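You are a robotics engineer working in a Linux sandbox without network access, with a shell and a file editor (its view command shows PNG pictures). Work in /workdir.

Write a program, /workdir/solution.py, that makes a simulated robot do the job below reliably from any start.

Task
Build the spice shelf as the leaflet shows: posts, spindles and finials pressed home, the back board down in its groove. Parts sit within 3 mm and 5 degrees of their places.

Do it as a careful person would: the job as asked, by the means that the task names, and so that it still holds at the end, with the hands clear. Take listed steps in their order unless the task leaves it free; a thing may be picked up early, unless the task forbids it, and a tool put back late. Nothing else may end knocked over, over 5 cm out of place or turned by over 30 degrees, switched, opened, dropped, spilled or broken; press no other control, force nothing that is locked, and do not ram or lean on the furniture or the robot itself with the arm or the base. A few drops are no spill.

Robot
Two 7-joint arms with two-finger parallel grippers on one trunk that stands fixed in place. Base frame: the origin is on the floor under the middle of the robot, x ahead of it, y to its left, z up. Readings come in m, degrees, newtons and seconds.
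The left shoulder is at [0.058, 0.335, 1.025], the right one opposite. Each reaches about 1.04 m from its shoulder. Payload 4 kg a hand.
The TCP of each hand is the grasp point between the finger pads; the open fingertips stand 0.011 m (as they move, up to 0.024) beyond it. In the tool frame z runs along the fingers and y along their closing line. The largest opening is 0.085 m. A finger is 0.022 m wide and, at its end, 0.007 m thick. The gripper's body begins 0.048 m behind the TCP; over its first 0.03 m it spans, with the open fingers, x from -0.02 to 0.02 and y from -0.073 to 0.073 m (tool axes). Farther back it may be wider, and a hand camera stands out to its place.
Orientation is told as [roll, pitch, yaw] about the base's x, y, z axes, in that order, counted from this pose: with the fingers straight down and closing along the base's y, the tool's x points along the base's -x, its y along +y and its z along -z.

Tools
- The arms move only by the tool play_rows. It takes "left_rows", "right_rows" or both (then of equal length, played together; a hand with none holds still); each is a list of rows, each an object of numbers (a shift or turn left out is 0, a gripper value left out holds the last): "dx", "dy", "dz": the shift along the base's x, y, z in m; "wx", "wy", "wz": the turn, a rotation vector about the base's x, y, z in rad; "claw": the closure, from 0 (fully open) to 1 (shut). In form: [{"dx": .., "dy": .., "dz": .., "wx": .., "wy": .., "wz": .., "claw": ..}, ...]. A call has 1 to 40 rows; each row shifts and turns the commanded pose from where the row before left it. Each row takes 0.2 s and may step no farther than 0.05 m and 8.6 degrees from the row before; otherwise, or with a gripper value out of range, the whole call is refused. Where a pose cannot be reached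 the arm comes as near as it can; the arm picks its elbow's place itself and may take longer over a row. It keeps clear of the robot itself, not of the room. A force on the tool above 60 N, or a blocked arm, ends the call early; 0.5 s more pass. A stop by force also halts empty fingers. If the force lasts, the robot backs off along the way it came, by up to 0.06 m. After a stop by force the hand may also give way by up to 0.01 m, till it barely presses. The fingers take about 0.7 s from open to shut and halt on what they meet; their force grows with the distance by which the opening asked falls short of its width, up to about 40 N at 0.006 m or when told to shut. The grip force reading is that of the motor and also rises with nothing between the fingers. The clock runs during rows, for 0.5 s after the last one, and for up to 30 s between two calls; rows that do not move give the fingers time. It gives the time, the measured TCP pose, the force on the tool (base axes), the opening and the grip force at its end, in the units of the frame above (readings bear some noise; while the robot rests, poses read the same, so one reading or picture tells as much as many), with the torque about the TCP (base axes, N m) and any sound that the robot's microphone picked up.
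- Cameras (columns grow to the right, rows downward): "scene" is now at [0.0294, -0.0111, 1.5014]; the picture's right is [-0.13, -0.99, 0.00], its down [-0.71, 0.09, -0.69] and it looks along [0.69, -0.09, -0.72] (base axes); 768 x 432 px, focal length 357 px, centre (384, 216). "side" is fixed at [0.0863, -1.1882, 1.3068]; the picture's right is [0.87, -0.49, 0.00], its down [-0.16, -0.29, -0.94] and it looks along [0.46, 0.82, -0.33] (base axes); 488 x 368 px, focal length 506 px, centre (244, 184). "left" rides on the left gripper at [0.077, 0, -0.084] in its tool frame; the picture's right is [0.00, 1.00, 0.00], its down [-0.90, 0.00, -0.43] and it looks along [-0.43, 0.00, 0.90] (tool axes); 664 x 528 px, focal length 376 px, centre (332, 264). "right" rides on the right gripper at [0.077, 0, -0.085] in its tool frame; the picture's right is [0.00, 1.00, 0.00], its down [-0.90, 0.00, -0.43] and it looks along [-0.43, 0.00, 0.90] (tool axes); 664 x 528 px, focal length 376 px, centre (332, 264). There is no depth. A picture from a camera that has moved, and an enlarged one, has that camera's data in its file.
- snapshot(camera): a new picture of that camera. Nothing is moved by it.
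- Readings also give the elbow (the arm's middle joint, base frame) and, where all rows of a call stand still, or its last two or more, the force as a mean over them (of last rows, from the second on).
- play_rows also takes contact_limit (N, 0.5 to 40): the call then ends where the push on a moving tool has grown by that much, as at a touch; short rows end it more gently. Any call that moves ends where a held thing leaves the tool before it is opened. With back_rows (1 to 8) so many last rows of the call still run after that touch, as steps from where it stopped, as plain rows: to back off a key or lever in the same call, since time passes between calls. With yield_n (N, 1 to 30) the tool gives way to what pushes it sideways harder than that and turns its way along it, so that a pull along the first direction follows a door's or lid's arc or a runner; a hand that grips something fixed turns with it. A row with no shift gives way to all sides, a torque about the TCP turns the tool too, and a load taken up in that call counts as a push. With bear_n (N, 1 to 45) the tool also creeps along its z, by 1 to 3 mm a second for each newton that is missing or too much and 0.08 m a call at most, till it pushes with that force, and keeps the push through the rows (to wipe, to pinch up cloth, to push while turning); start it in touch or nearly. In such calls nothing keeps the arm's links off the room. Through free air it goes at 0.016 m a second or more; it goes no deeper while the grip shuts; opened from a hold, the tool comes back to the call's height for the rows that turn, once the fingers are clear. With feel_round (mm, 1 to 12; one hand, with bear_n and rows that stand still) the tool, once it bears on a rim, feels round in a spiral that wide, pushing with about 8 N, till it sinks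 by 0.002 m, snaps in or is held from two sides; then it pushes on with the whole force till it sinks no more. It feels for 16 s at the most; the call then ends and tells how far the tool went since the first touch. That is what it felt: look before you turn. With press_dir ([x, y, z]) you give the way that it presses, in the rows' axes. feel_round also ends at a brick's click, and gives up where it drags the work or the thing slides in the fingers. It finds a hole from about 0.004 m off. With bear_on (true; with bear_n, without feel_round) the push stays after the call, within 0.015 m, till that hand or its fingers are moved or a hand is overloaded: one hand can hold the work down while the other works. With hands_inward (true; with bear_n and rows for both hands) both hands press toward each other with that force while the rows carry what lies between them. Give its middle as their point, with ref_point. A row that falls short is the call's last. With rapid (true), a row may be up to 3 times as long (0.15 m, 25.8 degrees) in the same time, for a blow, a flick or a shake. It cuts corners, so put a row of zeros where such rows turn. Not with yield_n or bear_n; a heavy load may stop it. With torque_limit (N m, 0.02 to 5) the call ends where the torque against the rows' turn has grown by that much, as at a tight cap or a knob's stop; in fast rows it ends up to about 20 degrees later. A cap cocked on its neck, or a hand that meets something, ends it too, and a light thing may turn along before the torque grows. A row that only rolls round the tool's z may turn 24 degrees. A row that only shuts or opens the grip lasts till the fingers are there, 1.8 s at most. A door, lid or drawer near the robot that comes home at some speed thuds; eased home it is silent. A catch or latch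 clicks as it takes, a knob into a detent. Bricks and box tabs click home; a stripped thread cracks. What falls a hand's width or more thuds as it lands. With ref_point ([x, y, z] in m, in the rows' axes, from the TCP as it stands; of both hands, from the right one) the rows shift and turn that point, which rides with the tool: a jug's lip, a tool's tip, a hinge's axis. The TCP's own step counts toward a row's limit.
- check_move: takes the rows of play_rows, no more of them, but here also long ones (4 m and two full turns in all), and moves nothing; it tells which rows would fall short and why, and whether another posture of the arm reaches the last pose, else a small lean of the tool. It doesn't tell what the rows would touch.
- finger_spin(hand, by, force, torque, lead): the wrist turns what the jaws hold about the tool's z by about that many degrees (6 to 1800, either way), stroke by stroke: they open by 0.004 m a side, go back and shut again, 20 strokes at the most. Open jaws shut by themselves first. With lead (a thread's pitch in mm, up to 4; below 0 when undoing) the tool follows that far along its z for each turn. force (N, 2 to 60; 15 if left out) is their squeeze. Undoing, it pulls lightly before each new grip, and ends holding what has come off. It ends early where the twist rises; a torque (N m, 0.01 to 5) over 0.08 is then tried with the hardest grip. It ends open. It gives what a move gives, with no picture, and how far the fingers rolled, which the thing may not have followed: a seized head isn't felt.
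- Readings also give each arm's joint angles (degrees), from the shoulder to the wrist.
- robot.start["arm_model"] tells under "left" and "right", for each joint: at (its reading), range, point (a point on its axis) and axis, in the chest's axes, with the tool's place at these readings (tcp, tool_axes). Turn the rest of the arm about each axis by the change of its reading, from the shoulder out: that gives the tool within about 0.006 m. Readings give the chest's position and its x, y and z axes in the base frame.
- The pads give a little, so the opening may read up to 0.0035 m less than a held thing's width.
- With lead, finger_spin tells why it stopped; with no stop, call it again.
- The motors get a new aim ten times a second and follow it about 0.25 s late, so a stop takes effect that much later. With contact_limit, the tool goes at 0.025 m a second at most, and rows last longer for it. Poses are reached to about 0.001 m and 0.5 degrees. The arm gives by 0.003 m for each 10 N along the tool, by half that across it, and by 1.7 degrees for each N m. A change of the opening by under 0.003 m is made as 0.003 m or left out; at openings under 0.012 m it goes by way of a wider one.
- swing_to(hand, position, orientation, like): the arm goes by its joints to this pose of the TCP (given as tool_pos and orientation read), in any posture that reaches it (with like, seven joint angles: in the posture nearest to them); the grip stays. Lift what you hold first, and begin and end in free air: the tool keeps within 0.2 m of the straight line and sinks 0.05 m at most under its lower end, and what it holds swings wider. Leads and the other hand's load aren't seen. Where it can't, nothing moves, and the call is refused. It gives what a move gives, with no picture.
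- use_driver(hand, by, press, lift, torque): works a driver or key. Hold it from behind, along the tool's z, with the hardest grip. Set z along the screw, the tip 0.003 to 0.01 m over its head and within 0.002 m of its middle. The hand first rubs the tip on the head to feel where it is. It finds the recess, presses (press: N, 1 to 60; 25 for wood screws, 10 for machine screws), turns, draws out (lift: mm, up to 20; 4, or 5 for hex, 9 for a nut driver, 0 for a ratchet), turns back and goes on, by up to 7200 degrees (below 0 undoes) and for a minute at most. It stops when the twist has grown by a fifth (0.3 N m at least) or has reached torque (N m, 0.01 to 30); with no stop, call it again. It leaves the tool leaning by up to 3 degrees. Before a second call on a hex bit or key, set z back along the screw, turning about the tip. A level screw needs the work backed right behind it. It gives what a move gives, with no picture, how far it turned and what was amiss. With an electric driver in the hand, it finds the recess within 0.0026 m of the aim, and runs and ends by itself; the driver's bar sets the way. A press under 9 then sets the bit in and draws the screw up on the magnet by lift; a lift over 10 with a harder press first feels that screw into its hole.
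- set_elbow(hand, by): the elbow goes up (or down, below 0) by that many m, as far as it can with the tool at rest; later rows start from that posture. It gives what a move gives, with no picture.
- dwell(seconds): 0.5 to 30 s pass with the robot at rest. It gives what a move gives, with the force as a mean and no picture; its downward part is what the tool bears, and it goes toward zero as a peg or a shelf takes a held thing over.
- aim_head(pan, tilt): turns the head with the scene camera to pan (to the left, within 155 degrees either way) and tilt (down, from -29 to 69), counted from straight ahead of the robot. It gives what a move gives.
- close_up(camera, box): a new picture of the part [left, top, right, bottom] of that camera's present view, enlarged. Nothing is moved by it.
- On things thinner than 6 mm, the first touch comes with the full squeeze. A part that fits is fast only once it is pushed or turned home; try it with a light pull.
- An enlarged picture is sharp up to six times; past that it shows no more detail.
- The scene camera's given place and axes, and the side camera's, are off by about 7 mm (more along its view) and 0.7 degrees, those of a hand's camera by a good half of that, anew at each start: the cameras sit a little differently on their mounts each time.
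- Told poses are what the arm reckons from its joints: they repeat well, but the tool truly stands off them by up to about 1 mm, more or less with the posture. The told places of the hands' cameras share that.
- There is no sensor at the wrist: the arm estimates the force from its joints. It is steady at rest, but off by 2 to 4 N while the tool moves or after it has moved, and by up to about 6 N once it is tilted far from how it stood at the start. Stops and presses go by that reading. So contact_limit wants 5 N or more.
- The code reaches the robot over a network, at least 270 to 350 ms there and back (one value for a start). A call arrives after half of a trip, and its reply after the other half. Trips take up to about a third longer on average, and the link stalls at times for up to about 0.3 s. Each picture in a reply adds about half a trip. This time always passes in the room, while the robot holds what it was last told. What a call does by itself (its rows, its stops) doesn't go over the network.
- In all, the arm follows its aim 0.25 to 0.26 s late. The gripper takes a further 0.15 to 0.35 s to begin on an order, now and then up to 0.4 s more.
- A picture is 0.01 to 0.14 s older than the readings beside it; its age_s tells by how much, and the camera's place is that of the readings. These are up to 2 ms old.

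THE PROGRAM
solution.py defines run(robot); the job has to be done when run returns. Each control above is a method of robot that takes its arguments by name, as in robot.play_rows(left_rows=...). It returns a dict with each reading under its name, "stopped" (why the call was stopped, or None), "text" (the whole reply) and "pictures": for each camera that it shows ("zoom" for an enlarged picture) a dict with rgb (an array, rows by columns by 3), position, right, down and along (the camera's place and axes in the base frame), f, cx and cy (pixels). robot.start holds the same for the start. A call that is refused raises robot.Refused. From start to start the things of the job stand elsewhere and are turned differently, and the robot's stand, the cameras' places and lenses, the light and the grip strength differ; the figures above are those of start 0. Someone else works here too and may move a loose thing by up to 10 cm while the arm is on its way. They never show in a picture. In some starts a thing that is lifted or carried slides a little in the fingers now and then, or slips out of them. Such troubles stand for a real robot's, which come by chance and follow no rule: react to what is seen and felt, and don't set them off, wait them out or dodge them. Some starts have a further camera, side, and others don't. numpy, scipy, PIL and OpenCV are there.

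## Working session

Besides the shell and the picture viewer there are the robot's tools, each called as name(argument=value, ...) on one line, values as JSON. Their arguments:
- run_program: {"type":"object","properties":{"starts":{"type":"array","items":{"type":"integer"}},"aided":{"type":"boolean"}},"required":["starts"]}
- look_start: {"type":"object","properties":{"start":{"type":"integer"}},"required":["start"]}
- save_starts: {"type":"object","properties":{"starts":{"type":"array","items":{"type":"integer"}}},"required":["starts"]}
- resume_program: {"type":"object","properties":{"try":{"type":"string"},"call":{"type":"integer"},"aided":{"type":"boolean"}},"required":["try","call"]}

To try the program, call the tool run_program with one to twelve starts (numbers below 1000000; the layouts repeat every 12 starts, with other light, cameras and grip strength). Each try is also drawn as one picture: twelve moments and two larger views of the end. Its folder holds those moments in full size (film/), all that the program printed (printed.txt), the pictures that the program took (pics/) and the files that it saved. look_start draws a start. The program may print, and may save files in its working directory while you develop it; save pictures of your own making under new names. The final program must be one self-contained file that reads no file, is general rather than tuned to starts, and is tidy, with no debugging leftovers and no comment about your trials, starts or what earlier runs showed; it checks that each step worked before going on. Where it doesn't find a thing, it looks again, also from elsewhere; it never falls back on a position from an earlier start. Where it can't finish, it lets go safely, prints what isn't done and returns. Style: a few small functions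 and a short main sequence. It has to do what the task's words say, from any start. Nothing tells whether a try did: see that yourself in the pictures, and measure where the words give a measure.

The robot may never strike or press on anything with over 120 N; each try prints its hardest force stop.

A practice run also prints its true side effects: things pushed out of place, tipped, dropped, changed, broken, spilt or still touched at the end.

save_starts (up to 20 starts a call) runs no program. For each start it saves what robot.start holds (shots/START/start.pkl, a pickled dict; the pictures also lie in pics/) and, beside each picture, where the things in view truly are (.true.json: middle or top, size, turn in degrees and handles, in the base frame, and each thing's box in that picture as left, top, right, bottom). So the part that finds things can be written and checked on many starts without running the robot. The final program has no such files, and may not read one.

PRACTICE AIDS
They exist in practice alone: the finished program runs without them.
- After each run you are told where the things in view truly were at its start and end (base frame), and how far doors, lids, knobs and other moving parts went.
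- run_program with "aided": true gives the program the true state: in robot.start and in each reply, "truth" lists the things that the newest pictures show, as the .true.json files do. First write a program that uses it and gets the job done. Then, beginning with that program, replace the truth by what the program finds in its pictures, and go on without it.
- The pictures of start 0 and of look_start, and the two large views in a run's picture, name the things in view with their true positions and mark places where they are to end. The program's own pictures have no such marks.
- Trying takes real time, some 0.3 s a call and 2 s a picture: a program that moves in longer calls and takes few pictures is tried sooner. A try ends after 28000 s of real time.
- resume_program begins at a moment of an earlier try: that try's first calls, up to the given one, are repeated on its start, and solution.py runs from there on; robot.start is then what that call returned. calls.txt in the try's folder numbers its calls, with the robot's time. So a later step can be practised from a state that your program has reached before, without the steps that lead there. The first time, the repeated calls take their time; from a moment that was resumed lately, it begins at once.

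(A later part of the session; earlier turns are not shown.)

View /workdir/runs/011_start6/film.png

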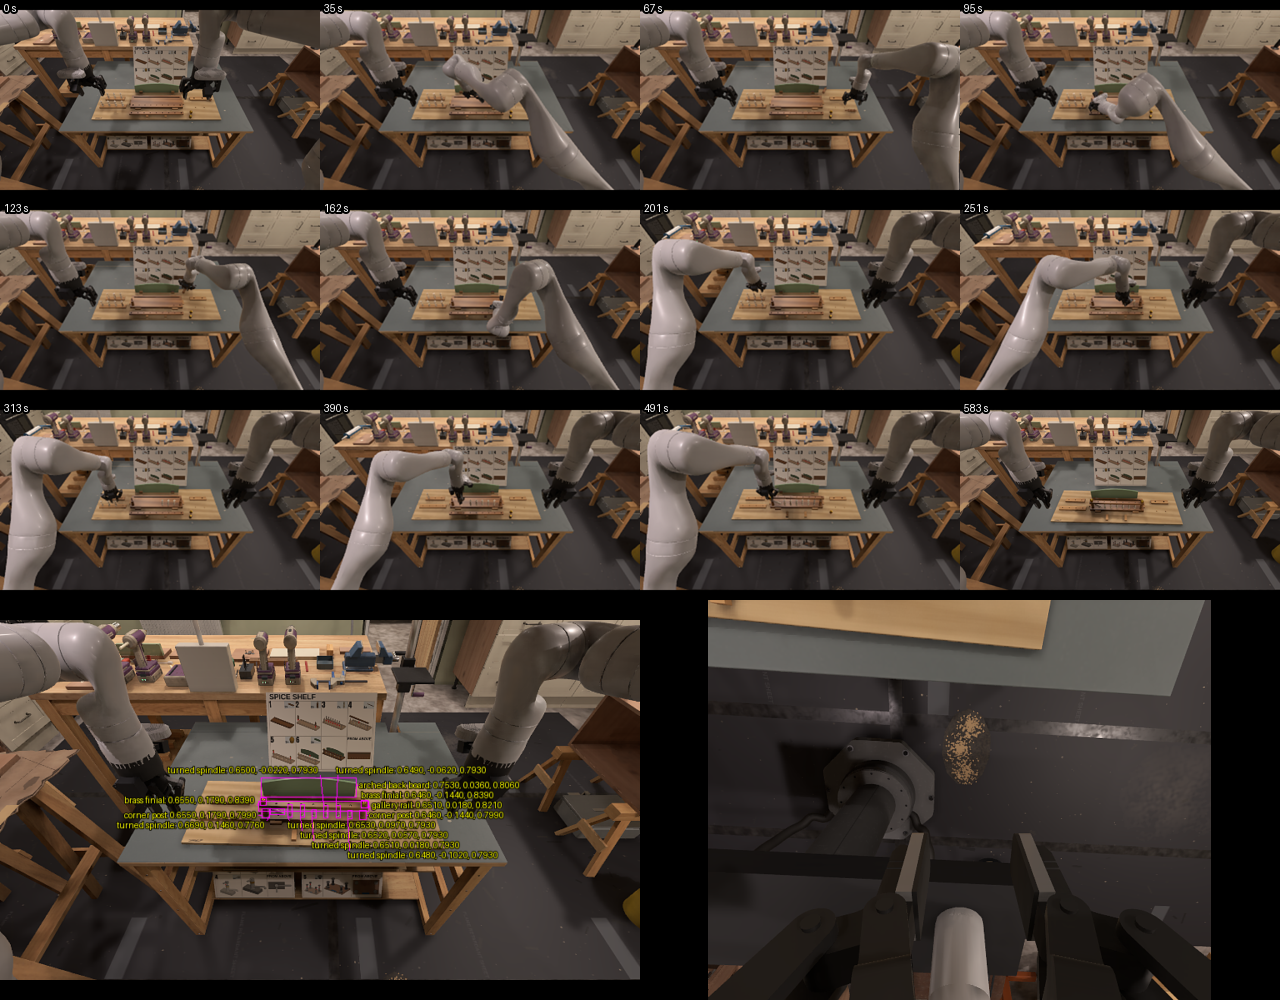

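```bash
cd /workdir; ls; cat build.sh; cat exp6.py; cat lg.sh; wc -l src/*.py
```

```text
__pycache__
build.sh
cal1.py
cal2.py
chk.py
exp1.py
exp2.py
exp3.py
exp4.py
exp5.py
exp6.py
handm.py
last.sh
lay
lg.sh
lib0.py
meas.py
meas2.py
mont.py
pics
runs
shots
solution.py
src
src_v1
start0
t1.py
t2.py
t3.py
t_loc.py
tl.py
tplan.py
vv.py
#!/bin/bash
cd /workdir; cat src/[a-z]_*.py src/dev.py "$@" > solution.py; python3 -m py_compile solution.py

def run(robot):
    import traceback
    try:
        b = Bench(robot)
        b.search(POST, LOOKOUTS[0], 2)
        b.search(FINIAL, LOOKOUTS[0], 2)
        for p in b.parts[9:]: print('FOUND', p.kind.name, mm(p.kind.middle(p.pose)), p.pose[:3,2].round(2))
        for k in (8, 0):
            fit_turned(b, POST, HOLES[k])
        for h in HOLES[1:8]:
            fit_turned(b, SPINDLE, h)
        fit_rail(b)
        for k in (8, 0):
            fit_turned(b, FINIAL, HOLES[k] + 0.057 * Z)
        fit_board(b)
        b.use(None)
    except Exception:
        print(traceback.format_exc())
#!/bin/bash
# compact log
grep -v -e '^      q' -e '^    grip' -e '^    view' -e adjust -e swing $1/log.txt | awk '!/^    play/ || (/stopped|reach|heard/ && !/as much as was asked/)' | sed -e 's/; the commanded pose.*//' -e 's/(right hand)//;s/(left hand)//' -e 's/ q \[[^]]*\]//' -e 's/ off \[[^]]*\] \[[^]]*\]//' -e 's/| hold.*//' -e 's/ z -*0\.[0-9]//g' -e 's/  */ /g' -e 's/\[ /[/g' | cut -c1-200 | tr '\n' ';' | sed -e 's/;PLAN/\nPLAN/g;s/;Trace/\nTrace/'; echo
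  138 src/a_base.py
   99 src/b_kit.py
  172 src/c_parts.py
  230 src/d_arm.py
   28 src/dev.py
  111 src/e_plan.py
  335 src/f_steps.py
 1113 total
```

```bash
cd /workdir; cat src/a_base.py src/b_kit.py
```

```text
"""Builds the spice shelf of the leaflet: posts, spindles, rail, finials and back board.

Everything is reckoned in the kit's frame: the origin is the middle of the shelf board's top,
x points from the rail toward the back board, y along the shelf to the left and z up (metres).
"""
import itertools

import cv2
import numpy as np
from scipy.ndimage import gaussian_filter1d
from scipy.optimize import least_squares, minimize
from scipy.spatial.transform import Rotation

X, Y, Z = np.eye(3)

# ---------------------------------------------------------------- the kit's dimensions

TRAY, TABLE = -0.018, -0.030
HOLE_Y = np.array([-0.162, -0.12, -0.08, -0.04, 0.0, 0.04, 0.08, 0.12, 0.162])
HOLES = np.array([[-0.038, y, 0.0] for y in HOLE_Y])
HOLE_RADII = np.where(abs(HOLE_Y) > 0.15, 0.005, 0.0032)
SHOULDER, RAIL_THICKNESS, GROOVE_DEPTH = 0.045, 0.012, 0.008
RAIL_HOLES = HOLES * Y + RAIL_THICKNESS * Z
RAIL_RADII = np.where(abs(HOLE_Y) > 0.15, 0.0045, 0.0036)
RAIL_REST, RAIL_HOME = np.array([-0.11, 0, -0.006]), np.array([-0.038, 0, SHOULDER])
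BOARD_REST, BOARD_HOME = np.array([0.11, 0, TRAY]), np.array([0.0375, 0, -GROOVE_DEPTH])
SPINDLE_RESTS = np.array([(-0.04, y, -0.006) for y in (0.232, 0.278, 0.324, 0.37)]
                         + [(0.035, y, -0.006) for y in (0.255, 0.301, 0.347)])
# Boxes as x from, x to, y from, y to, top. First those that a part can lie on: the shelf, the tray,
# the table and the holders. Then the pegs, the cleats and blocks, and the room for the leaflet.
FLOORS = np.array(
    [(-0.055, 0.055, -0.18, 0.18, 0), (-0.145, 0.145, -0.42, 0.42, TRAY), (-1, 1, -1, 1, TABLE),
     (0.02, 0.05, -0.36, -0.24, -0.006), (-0.055, -0.025, 0.21, 0.392, -0.006), (0.02, 0.05, 0.233, 0.369, -0.006)])
FIXTURES = np.r_[FLOORS, [(-0.045, -0.039, y - 0.003, y + 0.003, -0.009) for y in (-0.27, -0.33)],
                 [(-0.068, 0.068, y - 0.023, y + 0.023, -0.006) for y in (-0.127, 0.127)],
                 [(-0.131, -0.089, y - 0.008, y + 0.008, 0.002) for y in (-0.06, 0.06)],
                 [(0.088, 0.132, y - 0.012, y + 0.012, 0.002) for y in (-0.12, 0.12)],
                 [(-0.02, 0.02, -0.194, 0.194, -0.006)],
                 [(x, 0.5, -0.33, 0.33, top) for x, top in ((0.165, 0.03), (0.185, 0.09), (0.21, 0.25))]]


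# ---------------------------------------------------------------- geometry

def unit(v):
    return v / np.linalg.norm(v, axis=-1, keepdims=True)


def turn(rotvec):
    return Rotation.from_rotvec(rotvec).as_matrix()


def rotvec(R):
    return Rotation.from_matrix(R).as_rotvec()


def frame(R=np.eye(3), p=(0, 0, 0)):
    T = np.eye(4)
    T[:3, :3], T[:3, 3] = R, p
    return T


def inverse(T):
    return frame(T[:3, :3].T, -T[:3, :3].T @ T[:3, 3])


def apply(T, points):
    return np.asarray(points) @ T[:3, :3].T + T[:3, 3]


def shifted(T, by):
    return frame(T[:3, :3], T[:3, 3] + by)


def pivoted(T, rotation, point):
    return frame(turn(rotation), point) @ shifted(T, -point)


def heading(degrees):
    return np.array([np.cos(np.radians(degrees)), np.sin(np.radians(degrees)), 0.0])


def leaning(azimuth, tilt, roll=0.0):
    """Tool axes with the fingers leaning toward azimuth; at roll 0 the camera is on top."""
    a, t, r = np.radians([azimuth, tilt, roll])
    return turn(a * Z) @ turn(-t * Y) @ np.diag([1.0, -1, -1]) @ turn(r * Z)


def corners(x0, x1, y0, y1, z0, z1):
    return np.array(list(itertools.product((x0, x1), (y0, y1), (z0, z1))))


def floor_under(point):
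    x0, x1, y0, y1, top = FLOORS.T
    return top[(x0 < point[0]) & (point[0] < x1) & (y0 < point[1]) & (point[1] < y1)].max(initial=TABLE)


OAK = np.array([corners(-0.057, 0.057, -0.182, 0.182, TRAY, 0), corners(-0.122, -0.098, -0.178, 0.178, -0.008, 0.006)])


class View:
    """A picture with its camera's pose (right, down, along, position)."""

    def __init__(self, picture, correct=lambda T: T):
        axes = np.stack([picture["right"], picture["down"], picture["along"]], 1)
        self.told = frame(Rotation.from_matrix(axes).as_matrix(), picture["position"])
        self.pose = correct(self.told)
        self.f, self.centre = picture["f"], np.array([picture["cx"], picture["cy"]])
        self.rgb = np.asarray(picture["rgb"], np.float32)
        self.size = np.array(self.rgb.shape[1::-1])

    @property
    def eye(self):
        return self.pose[:3, 3]

    def project(self, points, pose=None):
        q = apply(inverse(self.pose if pose is None else pose), points)
        return self.centre + self.f * q[..., :2] / np.maximum(q[..., 2:], 1e-3)

    def shows(self, points, border=3):
        uv = self.project(points)
        return ((uv > border) & (uv < self.size - border)).all(-1)

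    def sample(self, uv, image=None):
        uv = np.asarray(uv, np.float32) - 0.5
        return cv2.remap(self.rgb if image is None else image, uv[..., 0], uv[..., 1],
                         cv2.INTER_LINEAR, borderMode=cv2.BORDER_REPLICATE)


def grid(low, high, z, step):
    xs, ys = (np.arange(a, b, step) for a, b in zip(low, high))
    return np.stack(np.broadcast_arrays(xs[:, None], ys[None], z), -1)


def tints(rgb):
    """Brightness, redness and yellowness on a log scale: light and colour cast only shift them."""
    r, g, b = np.moveaxis(np.log(rgb + 6.0), -1, 0)
    return np.stack([(r + g) / 2, r - g, g - b], -1).astype(np.float32)


# ---------------------------------------------------------------- finding the kit

def kit_template(points):
    """Redness and yellowness of the kit at points of its plane, seen from the robot's side."""
    x, y = points[..., 0], abs(points[..., 1])
    tint = np.zeros(x.shape + (2,), np.float32)
    tint[(abs(x + 0.015) < 0.143) & (y < 0.412)] = 0.21, 0.29
    tint[(abs(x + 0.007) < 0.062) & (y < 0.18)] = 0.31, 0.23
    tint[(abs(x + 0.11) < 0.014) & (y < 0.176)] = 0.31, 0.23
    tint[(x > 0.095) & (x < 0.19 - 1.2 * y ** 2) & (y < 0.17)] = -0.05, 0.33
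    return tint


def match_kit(view, height):
    """The kit's pose that fits a head picture (base frame) best, and how well it fits."""
    step, best = 0.005, (-1.0, None)
    floor = grid((-0.4, -1.4), (1.5, 1.4), height, step)
    seen = view.sample(view.project(floor), tints(view.rgb))[..., 1:].copy()
    seen[~view.shows(floor)] = 0
    around = grid((-0.52, -0.52), (0.52, 0.52), 0, step)
    for yaw in np.radians(np.arange(-90, 91, 3)):
        points = around @ turn(yaw * Z)
        mask = ((abs(points[..., 0]) < 0.2) & (abs(points[..., 1]) < 0.47)).astype(np.float32)
        model = kit_template(points)
        model = (model - model[mask > 0].mean(0)) * mask[..., None]
        sums = [cv2.matchTemplate(c, mask, cv2.TM_CCORR)
                for c in (seen[..., 0], seen[..., 1], (seen ** 2).sum(-1))]
        spread = sums[2] - (sums[0] ** 2 + sums[1] ** 2) / mask.sum()
        score = cv2.matchTemplate(seen, model, cv2.TM_CCORR) / np.sqrt(
            (model ** 2).sum() * np.maximum(spread, 0.005 * mask.sum()))
        i, j = np.unravel_index(score.argmax(), score.shape)
        if score[i, j] > best[0]:
            best = score[i, j], frame(turn(yaw * Z), floor[i, j] + (0.52, 0.52, 0))
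    return best


def find_rim(view, centre, radius, search):
    """The middle of the dark round hole nearest to centre, in its plane; None if it is hidden."""
    step = radius / 12
    points = centre + grid(*np.outer([-1, 1], [search + 1.6 * radius] * 2), 0, step)
    if not view.shows(centre, border=12):
        return None
    red = np.ascontiguousarray(view.rgb[..., 0])
    apart = np.hypot(*np.mgrid[-18:19, -18:19]) / 12
    inner, outer = (apart < 1) & (apart > 0.4), (apart > 1) & (apart < 1.5)
    kernel = (outer / outer.sum() - inner / inner.sum()).astype(np.float32)
    contrast = cv2.matchTemplate(np.log(view.sample(view.project(points), red) + 8), kernel, cv2.TM_CCORR)
    i, j = np.unravel_index(contrast.argmax(), contrast.shape)
    if contrast[i, j] < 0.2:
        return None
    centre = points[i + 18, j + 18]
    rays = np.array([heading(a) for a in range(0, 360, 8)])
    basis = np.c_[rays[:, :2], np.ones(len(rays))]
    radii = radius + np.linspace(-0.0013, 0.0013, 53)
    for _ in range(2):
        lines = view.sample(view.project(centre + rays[:, None] * radii[:, None]), red)
        rise = np.maximum(gaussian_filter1d(lines, 2, order=1), 0) ** 4 + 1e-9
        edge = rise @ radii / rise.sum(1)
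        fit = least_squares(lambda c: basis @ c - edge * 1e3, [0, 0, radius * 1e3], loss="cauchy", f_scale=0.1)
        centre = centre + np.r_[fit.x[:2], 0] / 1e3
    round_enough = np.percentile(abs(fit.fun), 80) < 0.2 and abs(fit.x[2] / 1e3 - radius) < 0.0007
    return centre if round_enough else None


def find_holes(view, holes, radii, search):
    """Those of the holes that a picture shows, and their pixels."""
    rims = [find_rim(view, hole, radius, search) for hole, radius in zip(holes, radii)]
    seen = [i for i, rim in enumerate(rims) if rim is not None]
    return holes[seen], view.project(np.reshape([rims[i] for i in seen], (-1, 3)))


def fit_holes(view, holes, pixels, slack):
    """The motion that lays holes onto their pixels; slack is its likely shift and turn about their middle."""
    def motion(v):
        return frame(turn(v[3:]), holes.mean(0) + v[:3]) @ frame(p=-holes.mean(0))

    def misses(v):
        return np.r_[(view.project(apply(motion(v * slack), holes)) - pixels).ravel() / 0.4, v]

    return motion(least_squares(misses, np.zeros(6), loss="soft_l1").x * slack)


def match_holes(view):
    """The shift and turn that lay the model's two rows of holes onto those in a hand picture."""
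    red = np.log(view.rgb[..., 0] + 8)
    radius = view.f * 0.003 / view.eye[2]
    spots = cv2.GaussianBlur(red, (0, 0), 1.6 * radius) - cv2.GaussianBlur(red, (0, 0), 0.7 * radius)
    spots = cv2.dilate(np.clip(spots, 0, 0.25), np.ones((5, 5), np.uint8))
    holes = np.r_[HOLES, HOLES + (-0.072, 0, 0.006)]
    best = -1.0, None
    for yaw, height in itertools.product(np.radians(np.arange(-4, 4.1, 0.5)), np.arange(-0.03, 0.031, 0.005)):
        shifts = grid((-0.06, -0.036), (0.06, 0.036), height, 0.002).reshape(-1, 1, 3)
        points = holes @ turn(yaw * Z).T + shifts
        score = (view.sample(view.project(points), spots) * view.shows(points)).sum(1)
        if score.max() > best[0]:
            best = score.max(), frame(turn(yaw * Z), shifts[score.argmax(), 0])
    return best[1]
```

```bash
cd /workdir; cat src/c_parts.py src/d_arm.py
```

```text
# ---------------------------------------------------------------- the turned parts

class Kind:
    """A part's shape in its own frame. solids: convex pieces, by their corners; boxes: they take it
    in; tint: its redness and yellowness (least, most) over those of the tray."""

    def __init__(self, name, solids, boxes, tint=()):
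        self.name, self.solids, self.boxes, self.tint = name, np.array(solids), np.array(boxes), np.array(tint)
        self.length, self.centre = np.ptp(self.solids, axis=(0, 1)).max(), self.solids[..., 2].mean()
        self.points = np.array([point for box in self.boxes.reshape(-1, 3, 2) for point in itertools.product(
            *(np.linspace(low, high, 2 + int((high - low) / 0.016)) for low, high in box))])

    def middle(self, pose):
        return apply(pose, Z * self.centre)


class Turned(Kind):
    """profile: (height, radius) in mm from the lower end; pin: how far that end goes into its
    hole; grips: heights at which it may be held."""

    def __init__(self, name, profile, pin, grips, tint):
        height, radius = np.array(profile).T / 1e3
        rings = radius[:, None, None] * [heading(a) for a in range(0, 360, 15)] + height[:, None, None] * Z
        r, thin, top = radius.max(), radius[-2 if pin else -1], height[-1]
        super().__init__(name, np.concatenate([rings[:-1], rings[1:]], 1),
                         [(-r, r, -r, r, pin, min(pin + SHOULDER, top)), (-thin, thin, -thin, thin, 0, top)], tint)
        along = np.linspace(0, top, 200)
        self.centre = np.average(along, weights=np.interp(along, height, radius) ** 2)
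        self.pin, self.grips, self.radius = pin, grips, r

    def standing(self, point):
        return frame(p=point - self.pin * Z)

    def lying(self, point, azimuth):
        axis = heading(azimuth)
        return frame(np.stack([-Z, np.cross(Z, axis), axis], 1), point + self.radius * Z - axis * self.centre)


POST = Turned("post", [(0, 3.3), (1.8, 4.75), (9, 4.75), (9, 10), (17, 10), (20, 8), (31.5, 9.8), (43, 8), (46, 10),
                     (54, 10), (54, 4), (73, 4), (76, 2.3)], 0.009, (0.04, 0.046, 0.032, 0.024, 0.052),
            [(0.08, 0.6), (-0.25, 0.3)])
SPINDLE = Turned("spindle", [(0, 1.7), (2, 3), (9, 3), (9, 6.5), (13, 6.5), (15, 4.6), (19, 6), (25, 6.8), (34, 5.9),
                           (45.5, 4.4), (49.5, 6.5), (54, 6.5), (54, 3), (60.5, 3), (63, 1.6)], 0.009, (0.03, 0.025),
               [(-0.17, -0.01), (-0.24, -0.06)])
FINIAL = Turned("finial", [(0, 8), (3, 8), (4, 7.2), (8.5, 9.3), (12.5, 10), (17.5, 8.7), (22, 5)], 0.0, (0.0125,),
              [(-0.2, 0.4), (0.3, 3.0)])
RAIL = Kind("rail", [corners(-0.01, 0.01, -0.176, 0.176, 0, RAIL_THICKNESS)], [(-0.01, 0.01, -0.176, 0.176, 0, RAIL_THICKNESS)])
BOARD = Kind("back board", [[(x, 0.165 * y, z) for x in (-0.004, 0.004) for y in np.linspace(-1, 1, 13)
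                             for z in (0, 0.066 + 0.022 * np.cos(y * np.pi / 2))]],
             [(-0.004, 0.004, -y, y, 0, top) for y, top in ((0.165, 0.074), (0.125, 0.083), (0.07, 0.088))],
             [(-0.45, -0.15), (-0.17, 0.25)])


def covered(view, solids):
    """The pixels that some convex solids cover: the window round them, and a mask of it."""
    uv = view.project(solids)
    low = np.clip(uv.min((0, 1)) - 12, 0, view.size - 2).astype(int)
    high = np.clip(uv.max((0, 1)) + 12, low + 2, view.size).astype(int)
    fine = np.zeros(4 * (high - low)[::-1], np.uint8)
    for points in np.clip(4 * (uv - low), -3e4, 3e4).astype(np.int32):
        cv2.fillConvexPoly(fine, cv2.convexHull(points), 255)
    mask = cv2.resize(fine, tuple((high - low).tolist()), interpolation=cv2.INTER_AREA)
    return np.s_[low[1]:high[1], low[0]:high[0]], mask / np.float32(255)


def slopes(image, blur):
    """Each pixel's squared slope, and the cosine and sine of twice its direction times that."""
    image = cv2.GaussianBlur(image.astype(np.float32), (0, 0), blur)
    gx, gy = (np.atleast_3d(cv2.Sobel(image, -1, *order, scale=1 / 8)) for order in ((1, 0), (0, 1)))
    xx, yy, xy = ((a * b).sum(-1) for a, b in ((gx, gx), (gy, gy), (gx, gy)))
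    return xx + yy, np.stack([xx - yy, 2 * xy], -1)


class Evidence:
    """What a picture says for and against a part at a pose: by its colour and by its outline."""

    def __init__(self, view, kind):
        self.view, self.kind = view, kind
        tint = tints(cv2.GaussianBlur(view.rgb, (0, 0), 1.0))[..., 1:] - view.tray_tint
        inside = np.minimum(tint - kind.tint[:, 0], kind.tint[:, 1] - tint).min(-1)
        self.votes = np.clip(inside / 0.04, -1, 1).astype(np.float32)
        if kind is FINIAL:
            self.votes = cv2.morphologyEx(self.votes, cv2.MORPH_CLOSE, np.ones((int(view.f / 75) | 1,) * 2))
        if kind is POST:
            window, mask = covered(view, OAK)
            self.votes[window][mask > 0] = 0
        self.votes[view.hidden & ((self.votes < 0) | (kind is SPINDLE))] = 0
        power, directions = slopes(tints(view.rgb) * (1, 2, 1), 1.2)
        self.edges = directions / (cv2.dilate(power, np.ones((5, 5))) + 0.015 ** 2)[..., None]

    def outline(self, pose):
        return covered(self.view, apply(pose, self.kind.solids))

    def terms(self, pose):
        """The sum of the colour votes and the length of outline that lies on edges; the most of both."""
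        window, mask = self.outline(pose)
        power, directions = slopes(mask, 1.2)
        length = np.sqrt(power)
        along = (directions * self.edges[window]).sum(-1) / (length + 1e-3)
        return np.array([[(self.votes[window] * mask).sum(), along.sum()], [mask.sum(), length.sum()]])

    def score(self, pose):
        middle = self.kind.middle(pose)
        weight = 0.012 * self.view.f / np.linalg.norm(middle - self.view.eye)
        return self.terms(pose)[0] @ (1, weight)

    def quality(self, pose):
        found, most = self.terms(pose)
        return found / (most + 1)

    def accepts(self, pose):
        colour, edge = self.quality(pose)
        print('      q', self.kind.name, mm(self.kind.middle(pose)), pose[:3, 2].round(2), round(colour, 2), round(edge, 2)) #dev
        return edge > 0.33 and colour + 3 * edge > 1.4 and self.view.shows(self.kind.middle(pose), border=15)

    def blank(self, pose):
        """Takes a part that is accounted for out of the picture."""
        window, mask = self.outline(pose)
        self.votes[window][cv2.dilate(mask, np.ones((5, 5))) > 0] = 0

    def refine(self, pose, axes=np.eye(3)):
        """Slides a part along the first two axes, and turns it about the third, till it fits best."""
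        steps = np.r_[np.zeros((1, 3)), np.diag([0.002, 0.002, 0.003 / self.kind.length])]
        for size in (1, 0.3):
            fit = minimize(lambda v: -self.score(nudged(self.kind, pose, *v, axes)), np.zeros(3), method="Nelder-Mead",
                           options={"initial_simplex": steps * size, "maxfev": 45})
            pose = nudged(self.kind, pose, *fit.x, axes)
        return pose


def nudged(kind, pose, dx, dy, spin, axes=np.eye(3)):
    return shifted(pivoted(pose, spin * axes[2], kind.middle(pose)), dx * axes[0] + dy * axes[1])


def resting(view, pixel, kind):
    """How a part stands, and how it can lie, if a pixel shows its middle."""
    ray = view.pose[:3, :3] @ np.r_[(pixel - view.centre) / view.f, 1]

    def foot(rise):
        for level in sorted(set(FLOORS[:, 4]), reverse=True):
            point = view.eye + ray * (level + rise - view.eye[2]) / ray[2] - rise * Z
            if floor_under(point) >= level:
                break
        return point

    return (kind.standing(foot(kind.centre - kind.pin)),
            [kind.lying(foot(kind.radius), azimuth) for azimuth in range(0, 360, 15)])


def detect(evidence):
    """The poses of all the parts of a kind that a picture shows."""
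    view, kind, found = evidence.view, evidence.kind, []
    radius = view.f * kind.radius / (view.eye[2] - TRAY)
    tried = np.zeros(evidence.votes.shape, np.uint8)
    for _ in range(10):
        blobs = cv2.GaussianBlur(np.maximum(evidence.votes, 0), (0, 0), radius) * (tried == 0)
        row, column = np.unravel_index(blobs.argmax(), blobs.shape)
        if blobs[row, column] < 0.25:
            break
        cv2.circle(tried, (int(column), int(row)), int(3 * radius), 1, -1)
        standing, lying = resting(view, np.array([column, row]) + 0.5, kind)
        lying = max(lying, key=evidence.score)
        if lying[0, 3] > 0.2 or max(evidence.quality(standing)[0], evidence.quality(lying)[0]) < 0.2:
            continue
        spins = np.radians([0, 180] if kind.pin else [0, 90, 180, 270])
        seeds = [standing] + [nudged(kind, lying, 0, 0, spin) for spin in spins]
        pose = max(map(evidence.refine, seeds), key=evidence.score)
        if evidence.accepts(pose):
            found.append(pose)
            evidence.blank(pose)
    return found

# ---------------------------------------------------------------- one arm

UPPER_ARM, FOREARM, WRIST_TO_TCP = 0.4208, 0.3143, 0.3095
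REACH, OPEN = 0.727, 0.085
CAMERA = frame(np.array([[0, -0.9029, -0.43], [1, 0, 0], [0, -0.43, 0.9029]]), (0.077, 0, -0.0845))
PAD_CORNER = np.array([0.011, 0.0441, -0.0262])
TOOL_DOWN = np.diag([-1.0, 1, -1])


def wrapped(angle):
    return (angle + np.pi) % (2 * np.pi) - np.pi


def fingertip(width):
    return np.interp(width, [0, 0.02, 0.04, 0.06, OPEN], [0.024, 0.0235, 0.0218, 0.0182, 0.011])


def hand_balls(width):
    """Balls (x, y, z, radius) in the tool's frame that take in the hand; the larger ones with room to spare."""
    h, tip = width / 2, fingertip(width)
    half = [(x, y, tip, 0) for x in np.linspace(-0.011, 0.011, 4) for y in (h, h + 0.007)]
    half += [(x, h + 0.0065, tip - z, 0.0065) for x in (-0.0055, 0.0055) for z in (0.011, 0.019, 0.027, 0.035)]
    half += [(0, h + 0.014, tip - 0.05, 0.017), (0, max(0.035, h + 0.012), tip - 0.072, 0.024), (0, 0.035, -0.08, 0.024),
             (0, 0.013, -0.07, 0.022), (0.055, 0.027, -0.152, 0.028)]
    middle = [(0, 0, -0.105, 0.044), (-0.04, 0, -0.097, 0.03), (0.08, 0, -0.092, 0.03)]
    middle += [(0, 0, -z, 0.055) for z in np.arange(0.15, 0.34, 0.045)]
    return np.r_[half, np.multiply(half, (1, -1, 1, 1)), middle]


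def hand_mask(view, tool, width):
    """The pixels of a hand's own picture that its fingers may cover."""
    mask, balls = np.zeros(view.rgb.shape[:2], np.uint8), hand_balls(width)
    balls = balls[(balls[:, 2] > -0.075)]
    points = apply(tool, balls[:, :3])
    for point, uv, radius in zip(points, view.project(points), balls[:, 3]):
        size = view.f * max(radius, 0.002) / np.linalg.norm(point - view.eye)
        cv2.circle(mask, (int(uv[0]), int(uv[1])), int(1.2 * size), 1, -1)
    return mask > 0


def find_pad(view, camera, side):
    """The pixel of the corner at which an open finger's bright metal meets its dark pad."""
    ends = view.project(PAD_CORNER * (1, side, 1) + np.array([0.03 * Z, 0 * Z, -0.005 * X]), camera)
    rim = np.concatenate([np.linspace(a, b, 12)[1:-1] for a, b in zip(ends, ends[1:])])
    outward = np.repeat(unit(np.diff(ends, axis=0))[:, ::-1] * (side, -side), 10, 0)
    shifts = grid((-18, -18), (18, 18), 0, 0.3).reshape(-1, 1, 3)[..., :2]
    light = np.log(view.rgb.min(-1) + 20)
    rise = view.sample(rim + shifts + outward, light) - view.sample(rim + shifts - outward, light)
    return ends[1] + shifts[rise.reshape(-1, 2, 10).mean(2).clip(0).prod(1).argmax(), 0]


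def sighting(point, R, distance):
    """The tool's pose, with axes R, in which the hand camera looks at a point from that far."""
    camera = frame(R) @ CAMERA
    return frame(R, point - camera[:3, 3] - camera[:3, 2] * distance)


class Arm:
    """Moves one arm and takes its pictures, all in the kit's frame."""

    def __init__(self, robot, side, kit):
        self.robot, self.side, self.kit = robot, side, kit
        self.sign = 1 if side == "left" else -1
        self.reading = robot.start
        self.mount = np.eye(4)
        self.tray_tint = None
        self.heard = ""
        self.base_shoulder = np.add(robot.start["chest position"], robot.start["arm_model"][side]["point"][1])
        self.base_aim = self.base_pose

    def read(self, name):
        return np.array(self.reading[f"{self.side}_{name}"])

    @property
    def base_pose(self):
        R = Rotation.from_euler("xyz", self.read("orientation"), degrees=True).as_matrix()
        return frame(R @ TOOL_DOWN, self.read("tool_pos"))

    @property
    def pose(self):
        return inverse(self.kit) @ self.base_pose

    @property
    def aim(self):
        """Where the tool would be with no load on it."""
        return inverse(self.kit) @ self.base_aim

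    @property
    def shoulder(self):
        return apply(inverse(self.kit), self.base_shoulder)

    @property
    def force(self):
        return self.read("ft_force") @ self.kit[:3, :3]

    @property
    def width(self):
        return float(self.read("grip_width"))

    @property
    def rest(self):
        """A pose beside the kit, out of the other arm's way."""
        azimuth = self.bearing(np.zeros(3)) + 25 * self.sign
        return frame(leaning(azimuth, 0), (self.shoulder + 0.38 * heading(azimuth)) * (1, 1, 0) + 0.28 * Z)

    def bearing(self, point):
        out = point - self.shoulder
        return np.degrees(np.arctan2(out[1], out[0]))

    def strain(self, poses):
        """How awkward each pose is for the arm; infinite where it is out of reach."""
        x, z = poses[..., :3, 0], poses[..., :3, 2]
        reach = poses[..., :3, 3] - WRIST_TO_TCP * z - self.shoulder
        far = np.linalg.norm(reach, axis=-1)
        ahead = reach / far[..., None]
        across = unit(np.cross(Z, ahead))
        bend = np.clip((far ** 2 + FOREARM ** 2 - UPPER_ARM ** 2) / (2 * far * FOREARM), -1, 1)[..., None]
        forearm = ahead * bend - np.cross(ahead, across) * np.sqrt(1 - bend ** 2)
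        pitch = (forearm * z).sum(-1)
        neutral = -across + ((across * z).sum(-1) / (1.001 + pitch))[..., None] * (forearm + z)
        roll = abs(np.degrees(np.arctan2((x * neutral).sum(-1), (poses[..., :3, 1] * neutral).sum(-1))))
        cost = (np.maximum(far - 0.69, 0) / 0.03) ** 2 + (np.maximum(0.42 - far, 0) / 0.1) ** 2 + (roll / 130) ** 4
        return np.where((far < REACH) & (far > 0.3) & (pitch > -0.25) & (roll < 150), cost, np.inf)

    def within_reach(self, T):
        """The pose, drawn level toward the shoulder as far as the arm's length calls for."""
        reach = T[:3, 3] - WRIST_TO_TCP * T[:3, 2] - self.shoulder
        most = np.sqrt(max(REACH ** 2 - reach[2] ** 2, 0.01))
        return shifted(T, reach * (1, 1, 0) * min(most / np.hypot(*reach[:2]) - 1, 0))

    def roll_of(self, T):
        """The tool's lean, and its turn from the camera pointing away from the shoulder."""
        axis = np.cross(-Z, T[:3, 2])
        lean = axis * np.arccos(np.clip(-T[2, 2], -1, 1)) / max(np.linalg.norm(axis), 1e-9)
        camera, out = turn(-lean) @ T[:3, 0], T[:3, 3] - WRIST_TO_TCP * T[:3, 2] - self.shoulder
        bearing = np.arctan2(out[1], out[0])
        return lean, bearing + wrapped(np.arctan2(camera[1], camera[0]) - bearing)

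    def line(self, start, end, speed):
        """Poses 0.2 s apart from start to end; the wrist never rolls past its stop."""
        (lean0, yaw0), (lean1, yaw1) = self.roll_of(start), self.roll_of(end)
        if np.linalg.norm(rotvec(start[:3, :3].T @ end[:3, :3])) < 0.6:
            yaw1 = yaw0 + wrapped(yaw1 - yaw0)
        shift = end[:3, 3] - start[:3, 3]
        angle = np.linalg.norm(lean1 - lean0) + abs(yaw1 - yaw0)
        steps = int(np.ceil(max(np.linalg.norm(shift) / (0.2 * speed), angle / 0.14, 1e-6)))
        return [frame(turn(lean0 + s * (lean1 - lean0)) @ leaning(np.degrees(yaw0 + s * (yaw1 - yaw0)), 0),
                      start[:3, 3] + s * shift) for s in np.arange(1, steps + 1) / steps]

    def call(self, rows, **options):
        self.reading = self.robot.play_rows(**{f"{self.side}_rows": rows}, **options)
        self.heard += self.reading["text"]

    def play(self, poses, loaded=False, **options):
        """Follows the poses; False if the robot stopped on the way. Unless the tool ends loaded,
        the next move is reckoned from where it came to rest."""
        for first in range(0, len(poses), 40):
            path = [self.base_aim] + [self.kit @ T for T in poses[first:first + 40]]
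            steps = (np.r_[b[:3, 3] - a[:3, 3], rotvec(b[:3, :3] @ a[:3, :3].T)] for a, b in zip(path, path[1:]))
            self.call([dict(zip(("dx", "dy", "dz", "wx", "wy", "wz"), step.tolist())) for step in steps], **options)
            self.base_aim = path[-1]
            if self.reading["stopped"]:
                break
        show(self, '    play') #dev
        if self.reading["stopped"] or not loaded:
            self.base_aim = self.base_pose
        return not self.reading["stopped"]

    def move(self, *targets, speed=0.15, **options):
        poses = [self.aim]
        for target in targets:
            poses += self.line(poses[-1], target, speed)
        return self.play(poses[1:] + poses[-1:] * 2, **options)

    def probe(self, shift, force):
        """Goes straight on till the push has grown by a force; True if it came to that."""
        start, along = self.aim, unit(shift)
        if self.move(shifted(start, shift), loaded=True, contact_limit=force):
            return False
        self.base_aim = self.kit @ shifted(start, along * ((self.pose - start)[:3, 3] @ along))
        return True

    def grip(self, width):
        self.call([{"claw": float(np.clip(1 - width / OPEN, 0, 1))}])
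        show(self, '    grip') #dev

    def swing(self, target):
        """Goes to a pose in free air by the joints, and ends with the elbow up."""
        T = self.kit @ target
        out = T[:3, 3] - self.base_shoulder
        like = [-self.sign * float(np.degrees(np.arctan2(out[1], out[0]))), 20, 0, 85, 0, 75, 0]
        angles = Rotation.from_matrix(T[:3, :3] @ TOOL_DOWN).as_euler("xyz", degrees=True)
        self.reading = self.robot.swing_to(hand=self.side, position=T[:3, 3].tolist(),
                                           orientation=angles.tolist(), like=like)
        self.base_aim = self.base_pose
        show(self, '    swing') #dev

    def look(self, at=None, zoom=2.0):
        """A picture of the hand camera, enlarged round a point if one is given."""
        if at is None:
            reply = self.robot.snapshot(camera=self.side)
            view = View(reply["pictures"][self.side])
        else:
            lens = self.robot.start["pictures"][self.side]
            q = apply(inverse(self.pose @ CAMERA @ self.mount), at)
            size = np.array(lens["rgb"].shape[1::-1])
            half = size / (2 * zoom)
            middle = np.clip((lens["cx"], lens["cy"]) + lens["f"] * q[:2] / q[2], half, size - half)
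            reply = self.robot.close_up(camera=self.side, box=np.r_[middle - half, middle + half].tolist())
            view = View(reply["pictures"]["zoom"])
        view.told[:3, 3] = self.read("tool_pos") + view.told[:3, :3] @ CAMERA[:3, :3].T @ CAMERA[:3, 3]
        view.pose = inverse(self.kit) @ view.told @ self.mount
        view.hidden, view.tray_tint = hand_mask(view, self.pose, self.width), self.tray_tint
        record(self, view, reply) #dev
        return view

    def adjust(self, sightings, pads=()):
        """Fits the kit's pose and the camera's mount to the holes and the pads that some pictures show."""
        def poses(v):
            return self.kit @ frame(turn(v[3] * Z), v[:3]), frame(turn(v[7:]), v[4:7])

        def misses(v):
            kit, mount = poses(v)
            pixels = [view.project(holes, inverse(kit) @ view.told @ mount) - uv for view, holes, uv in sightings]
            pixels += [2 * (view.project([corner], CAMERA @ mount) - uv) for view, corner, uv in pads]
            return np.r_[np.concatenate(pixels).ravel() / 0.4, v[4:7] / 0.004, v[7:] / 0.005]

        self.kit, self.mount = poses(least_squares(misses, np.zeros(10), x_scale=1e-3, loss="soft_l1").x)
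        print('  adjust', [len(s[1]) for s in sightings], self.kit[:3, 3], np.degrees(rotvec(self.kit[:3, :3]))[2].round(2), mm(self.mount[:3, 3])) #dev
```

```bash
cd /workdir; cat src/e_plan.py src/dev.py
```

```text
# ---------------------------------------------------------------- room, holds and ways

class Part:
    def __init__(self, kind, pose):
        self.kind, self.pose, self.built = kind, pose, False

    @property
    def middle(self):
        return self.kind.middle(self.pose)


def room(poses, balls, parts):
    """For each pose, how near the balls that it carries come to the parts and the fixtures."""
    points = (balls[:, :3] @ poses[:, :3, :3].transpose(0, 2, 1) + poses[:, None, :3, 3]).astype(np.float32)
    least = np.full(len(poses), 0.05)
    for pose, boxes in [(np.eye(4), np.insert(FIXTURES, 4, -0.3, axis=1))] + [(p.pose, p.kind.boxes) for p in parts]:
        local = np.moveaxis(apply(inverse(pose).astype(np.float32), points), -1, 0)
        for box in boxes.astype(np.float32).reshape(-1, 3, 2):
            out = [np.maximum(low - axis, axis - high) for axis, (low, high) in zip(local, box)]
            distance = np.sqrt(sum(np.maximum(o, 0) ** 2 for o in out)) + np.minimum(np.max(out, 0), 0)
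            least = np.minimum(least, (distance - balls[:, 3]).min(1))
    return least


class Holds:
    """Ways to hold a part: the tool's poses in the part's frame with a cost for each, the width
    of the grip and the opening before it. spins are the turns that leave the part as it was."""

    def __init__(self, rated, width, opening, spins=(0,)):
        self.poses, self.costs = np.array([pose for pose, _ in rated]), np.array([cost for _, cost in rated])
        self.width, self.opening = width, opening
        self.spins = np.array([frame(turn(spin * Z)) for spin in np.radians(spins)])


def pinch(point, along, closing, width, aside, inset):
    """The tool's pose that has a point on its pads, aside of their middle and inset from their tips."""
    R = np.stack([np.cross(closing, along), closing, along], 1)
    return frame(R, point - R @ (aside, 0, fingertip(width) - inset))


PAD_SPOTS = [(0, 0.012), (0, 0.008), (0, 0.005), (0.003, 0.008), (-0.003, 0.008),
             (0.005, 0.0055), (-0.005, 0.0055), (0.007, 0.0035), (-0.007, 0.0035)]


def side_holds(kind):
    width, rated = 2 * kind.radius, []
    for angle, flip, (rank, grip), (aside, inset) in itertools.product(
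            np.radians(np.arange(0, 151, 10)), (1, -1), enumerate(kind.grips), PAD_SPOTS):
        along = -np.sin(angle) * X - np.cos(angle) * Z
        rated.append((pinch(grip * Z, along, flip * Y, width, aside, inset), 0.3 * rank + (0.006 / inset) ** 2))
    return Holds(rated, width, width + 0.011, range(0, 360, 10))


def end_holds(kind):
    rated = [(pinch(kind.length / 2 * Z, X, flip * Z, kind.length, aside, inset), 1.5 + (0.006 / inset) ** 2)
             for flip in (1, -1) for aside, inset in PAD_SPOTS]
    return Holds(rated, kind.length, min(kind.length + 0.012, OPEN), range(0, 360, 10))


def strip_holds(height, width, opening, insets):
    """Holds across the middle of the rail or the back board, with the hand leaning along it."""
    rated = [(pinch(height * Z, np.sin(angle) * Y - np.cos(angle) * Z, flip * X, width, 0, inset), (0.008 / inset) ** 2)
             for angle in np.radians(np.arange(-50, 51, 5)) for flip in (1, -1) for inset in insets]
    return Holds(rated, width, opening)


def best_spins(arm, pose, holds, parts, wanted=True):
    """For each hold on a part at a pose, the cost of the easiest pose of the tool, and that pose."""
    tools = pose @ holds.spins[None] @ holds.poses[:, None]
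    down, slant = -tools[..., 2, 2], abs(tools[..., 2, 1])
    costs = np.full(down.shape, np.inf)
    open_to = (down > 0.45) & (slant < 0.27) & np.reshape(wanted, (-1, 1))
    raised = tools[open_to] + np.pad(0.05 * Z[:, None], ((0, 1), (3, 0)))
    costs[open_to] = np.maximum(arm.strain(tools[open_to]), arm.strain(raised))
    costs += 1.5 * (1 - down) + (slant / 0.2) ** 2
    open_to = np.isfinite(costs)
    if open_to.any():
        closed = hand_balls(holds.width)
        gap = room(tools[open_to], np.r_[hand_balls(holds.opening), closed[closed[:, 3] == 0]], parts)
        costs[open_to] += np.where(gap > 0.001, 0.0015 / np.maximum(gap, 0.001), np.inf)
    return costs.min(1), tools[np.arange(len(tools)), costs.argmin(1)]


class Plan:
    """The cheapest way for an arm to take a part to one of some goals; each goal has a cost of its own."""

    def __init__(self, arm, part, holds, goals, others):
        self.arm, self.part, self.holds, self.start, self.cost = arm, part, holds, part.pose, np.inf
        picking, picks = best_spins(arm, part.pose, holds, others)
        for goal, extra in goals if np.isfinite(picking).any() else []:
            placing, places = best_spins(arm, goal, holds, others, np.isfinite(picking))
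            costs = holds.costs + picking + placing + extra
            if costs.min() < self.cost:
                self.cost, self.goal = costs.min(), goal
                self.pick, self.place = picks[costs.argmin()], places[costs.argmin()]


def cheapest(plans):
    plan = min(plans, key=lambda plan: plan.cost, default=None)
    return plan if plan and np.isfinite(plan.cost) else None


def way(arm, target, balls, parts):
    """The lowest way to a target that keeps clear of things: straight up, across, straight down."""
    start = arm.pose
    for height in np.arange(min(start[2, 3], target[2, 3]), 0.35, 0.01):
        up, over = (shifted(T, Z * max(height - T[2, 3], 0)) for T in (start, target))
        if room(np.array([arm.within_reach(T) for T in [up] + arm.line(up, over, 0.05)]), balls, parts).min() > 0.012:
            break
    return [arm.within_reach(T) for T in arm.line(start, up, 0.1) + arm.line(up, over, 0.18) + arm.line(over, target, 0.1)]


import sys, os, pickle, time
np.set_printoptions(precision=4,suppress=True,linewidth=170)
_run='runs' in os.getcwd()
_out=open('log.txt','w') if _run else sys.stdout
def print(*a,**k):
    __import__('builtins').print(*a,**k,file=_out,flush=True)
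def mm(v): return np.round(np.array(v)*1000,1)
def show(a,tag=''):
    r=a.reading
    extra=[l for l in r['text'].split('\n') if not l.startswith(('left_','right_','chest','head','clock','left joints','right joints'))]
    print(tag,a.side[0],'t',r['clock'],'p',mm(a.pose[:3,3]),'off',mm(a.pose[:3,3]-a.aim[:3,3]),np.degrees(rotvec(a.pose[:3,:3]@a.aim[:3,:3].T)).round(1),'F',a.force.round(1),'w',round(a.width*1000,1),'q',a.read('joint angles').round().astype(int),*extra)
_n=[0]
def record(a,v,reply):
    _n[0]+=1
    d=dict(v.__dict__);d['rgb']=d['rgb'].astype(np.uint8)
    T=reply.get('truth') or []
    os.makedirs('v',exist_ok=True);pickle.dump((d,a.side,a.kit,a.mount,a.pose,a.width,T),open('v/%03d.pkl'%_n[0],'wb'))
    near=[t for t in T if any(k in t['name'] for k in('post','finial','spindle','rail','back')) and np.linalg.norm(np.array(t['centre'])-a.base_pose[:3,3])<.07]
    print('    view',_n[0],*['| %s %s tilt %s'%(t['name'].split()[-1],mm(apply(inverse(a.kit),t['centre'])).round().astype(int),t['tilt']) for t in near])
def desc(T):
    z=T[:3,2];x=T[:3,0];return 'p%s tilt %.0f az %.0f cam az %.0f z %.1f'%(mm(T[:3,3]).round().astype(int),np.degrees(np.arccos(np.clip(-z[2],-1,1))),np.degrees(np.arctan2(z[1],z[0])),np.degrees(np.arctan2(x[1],x[0])),x[2])
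def showplan(p):
    k=p.part.kind
    print('PLAN',k.name,p.arm.side,'direct' if p.goal[2,2]>.9 else 'relay','w%.0f'%(p.holds.width*1e3),'cost %.1f'%p.cost,'part',mm(p.part.middle).round(),p.part.pose[:3,2].round(2),'\n   pick',desc(p.pick),'| place',desc(p.place),'| hold',mm((inverse(p.pick)@p.part.pose)[:3,3]))
def note(**k):
    pickle.dump(k,open('v/%03d.note'%_n[0],'wb'))
```

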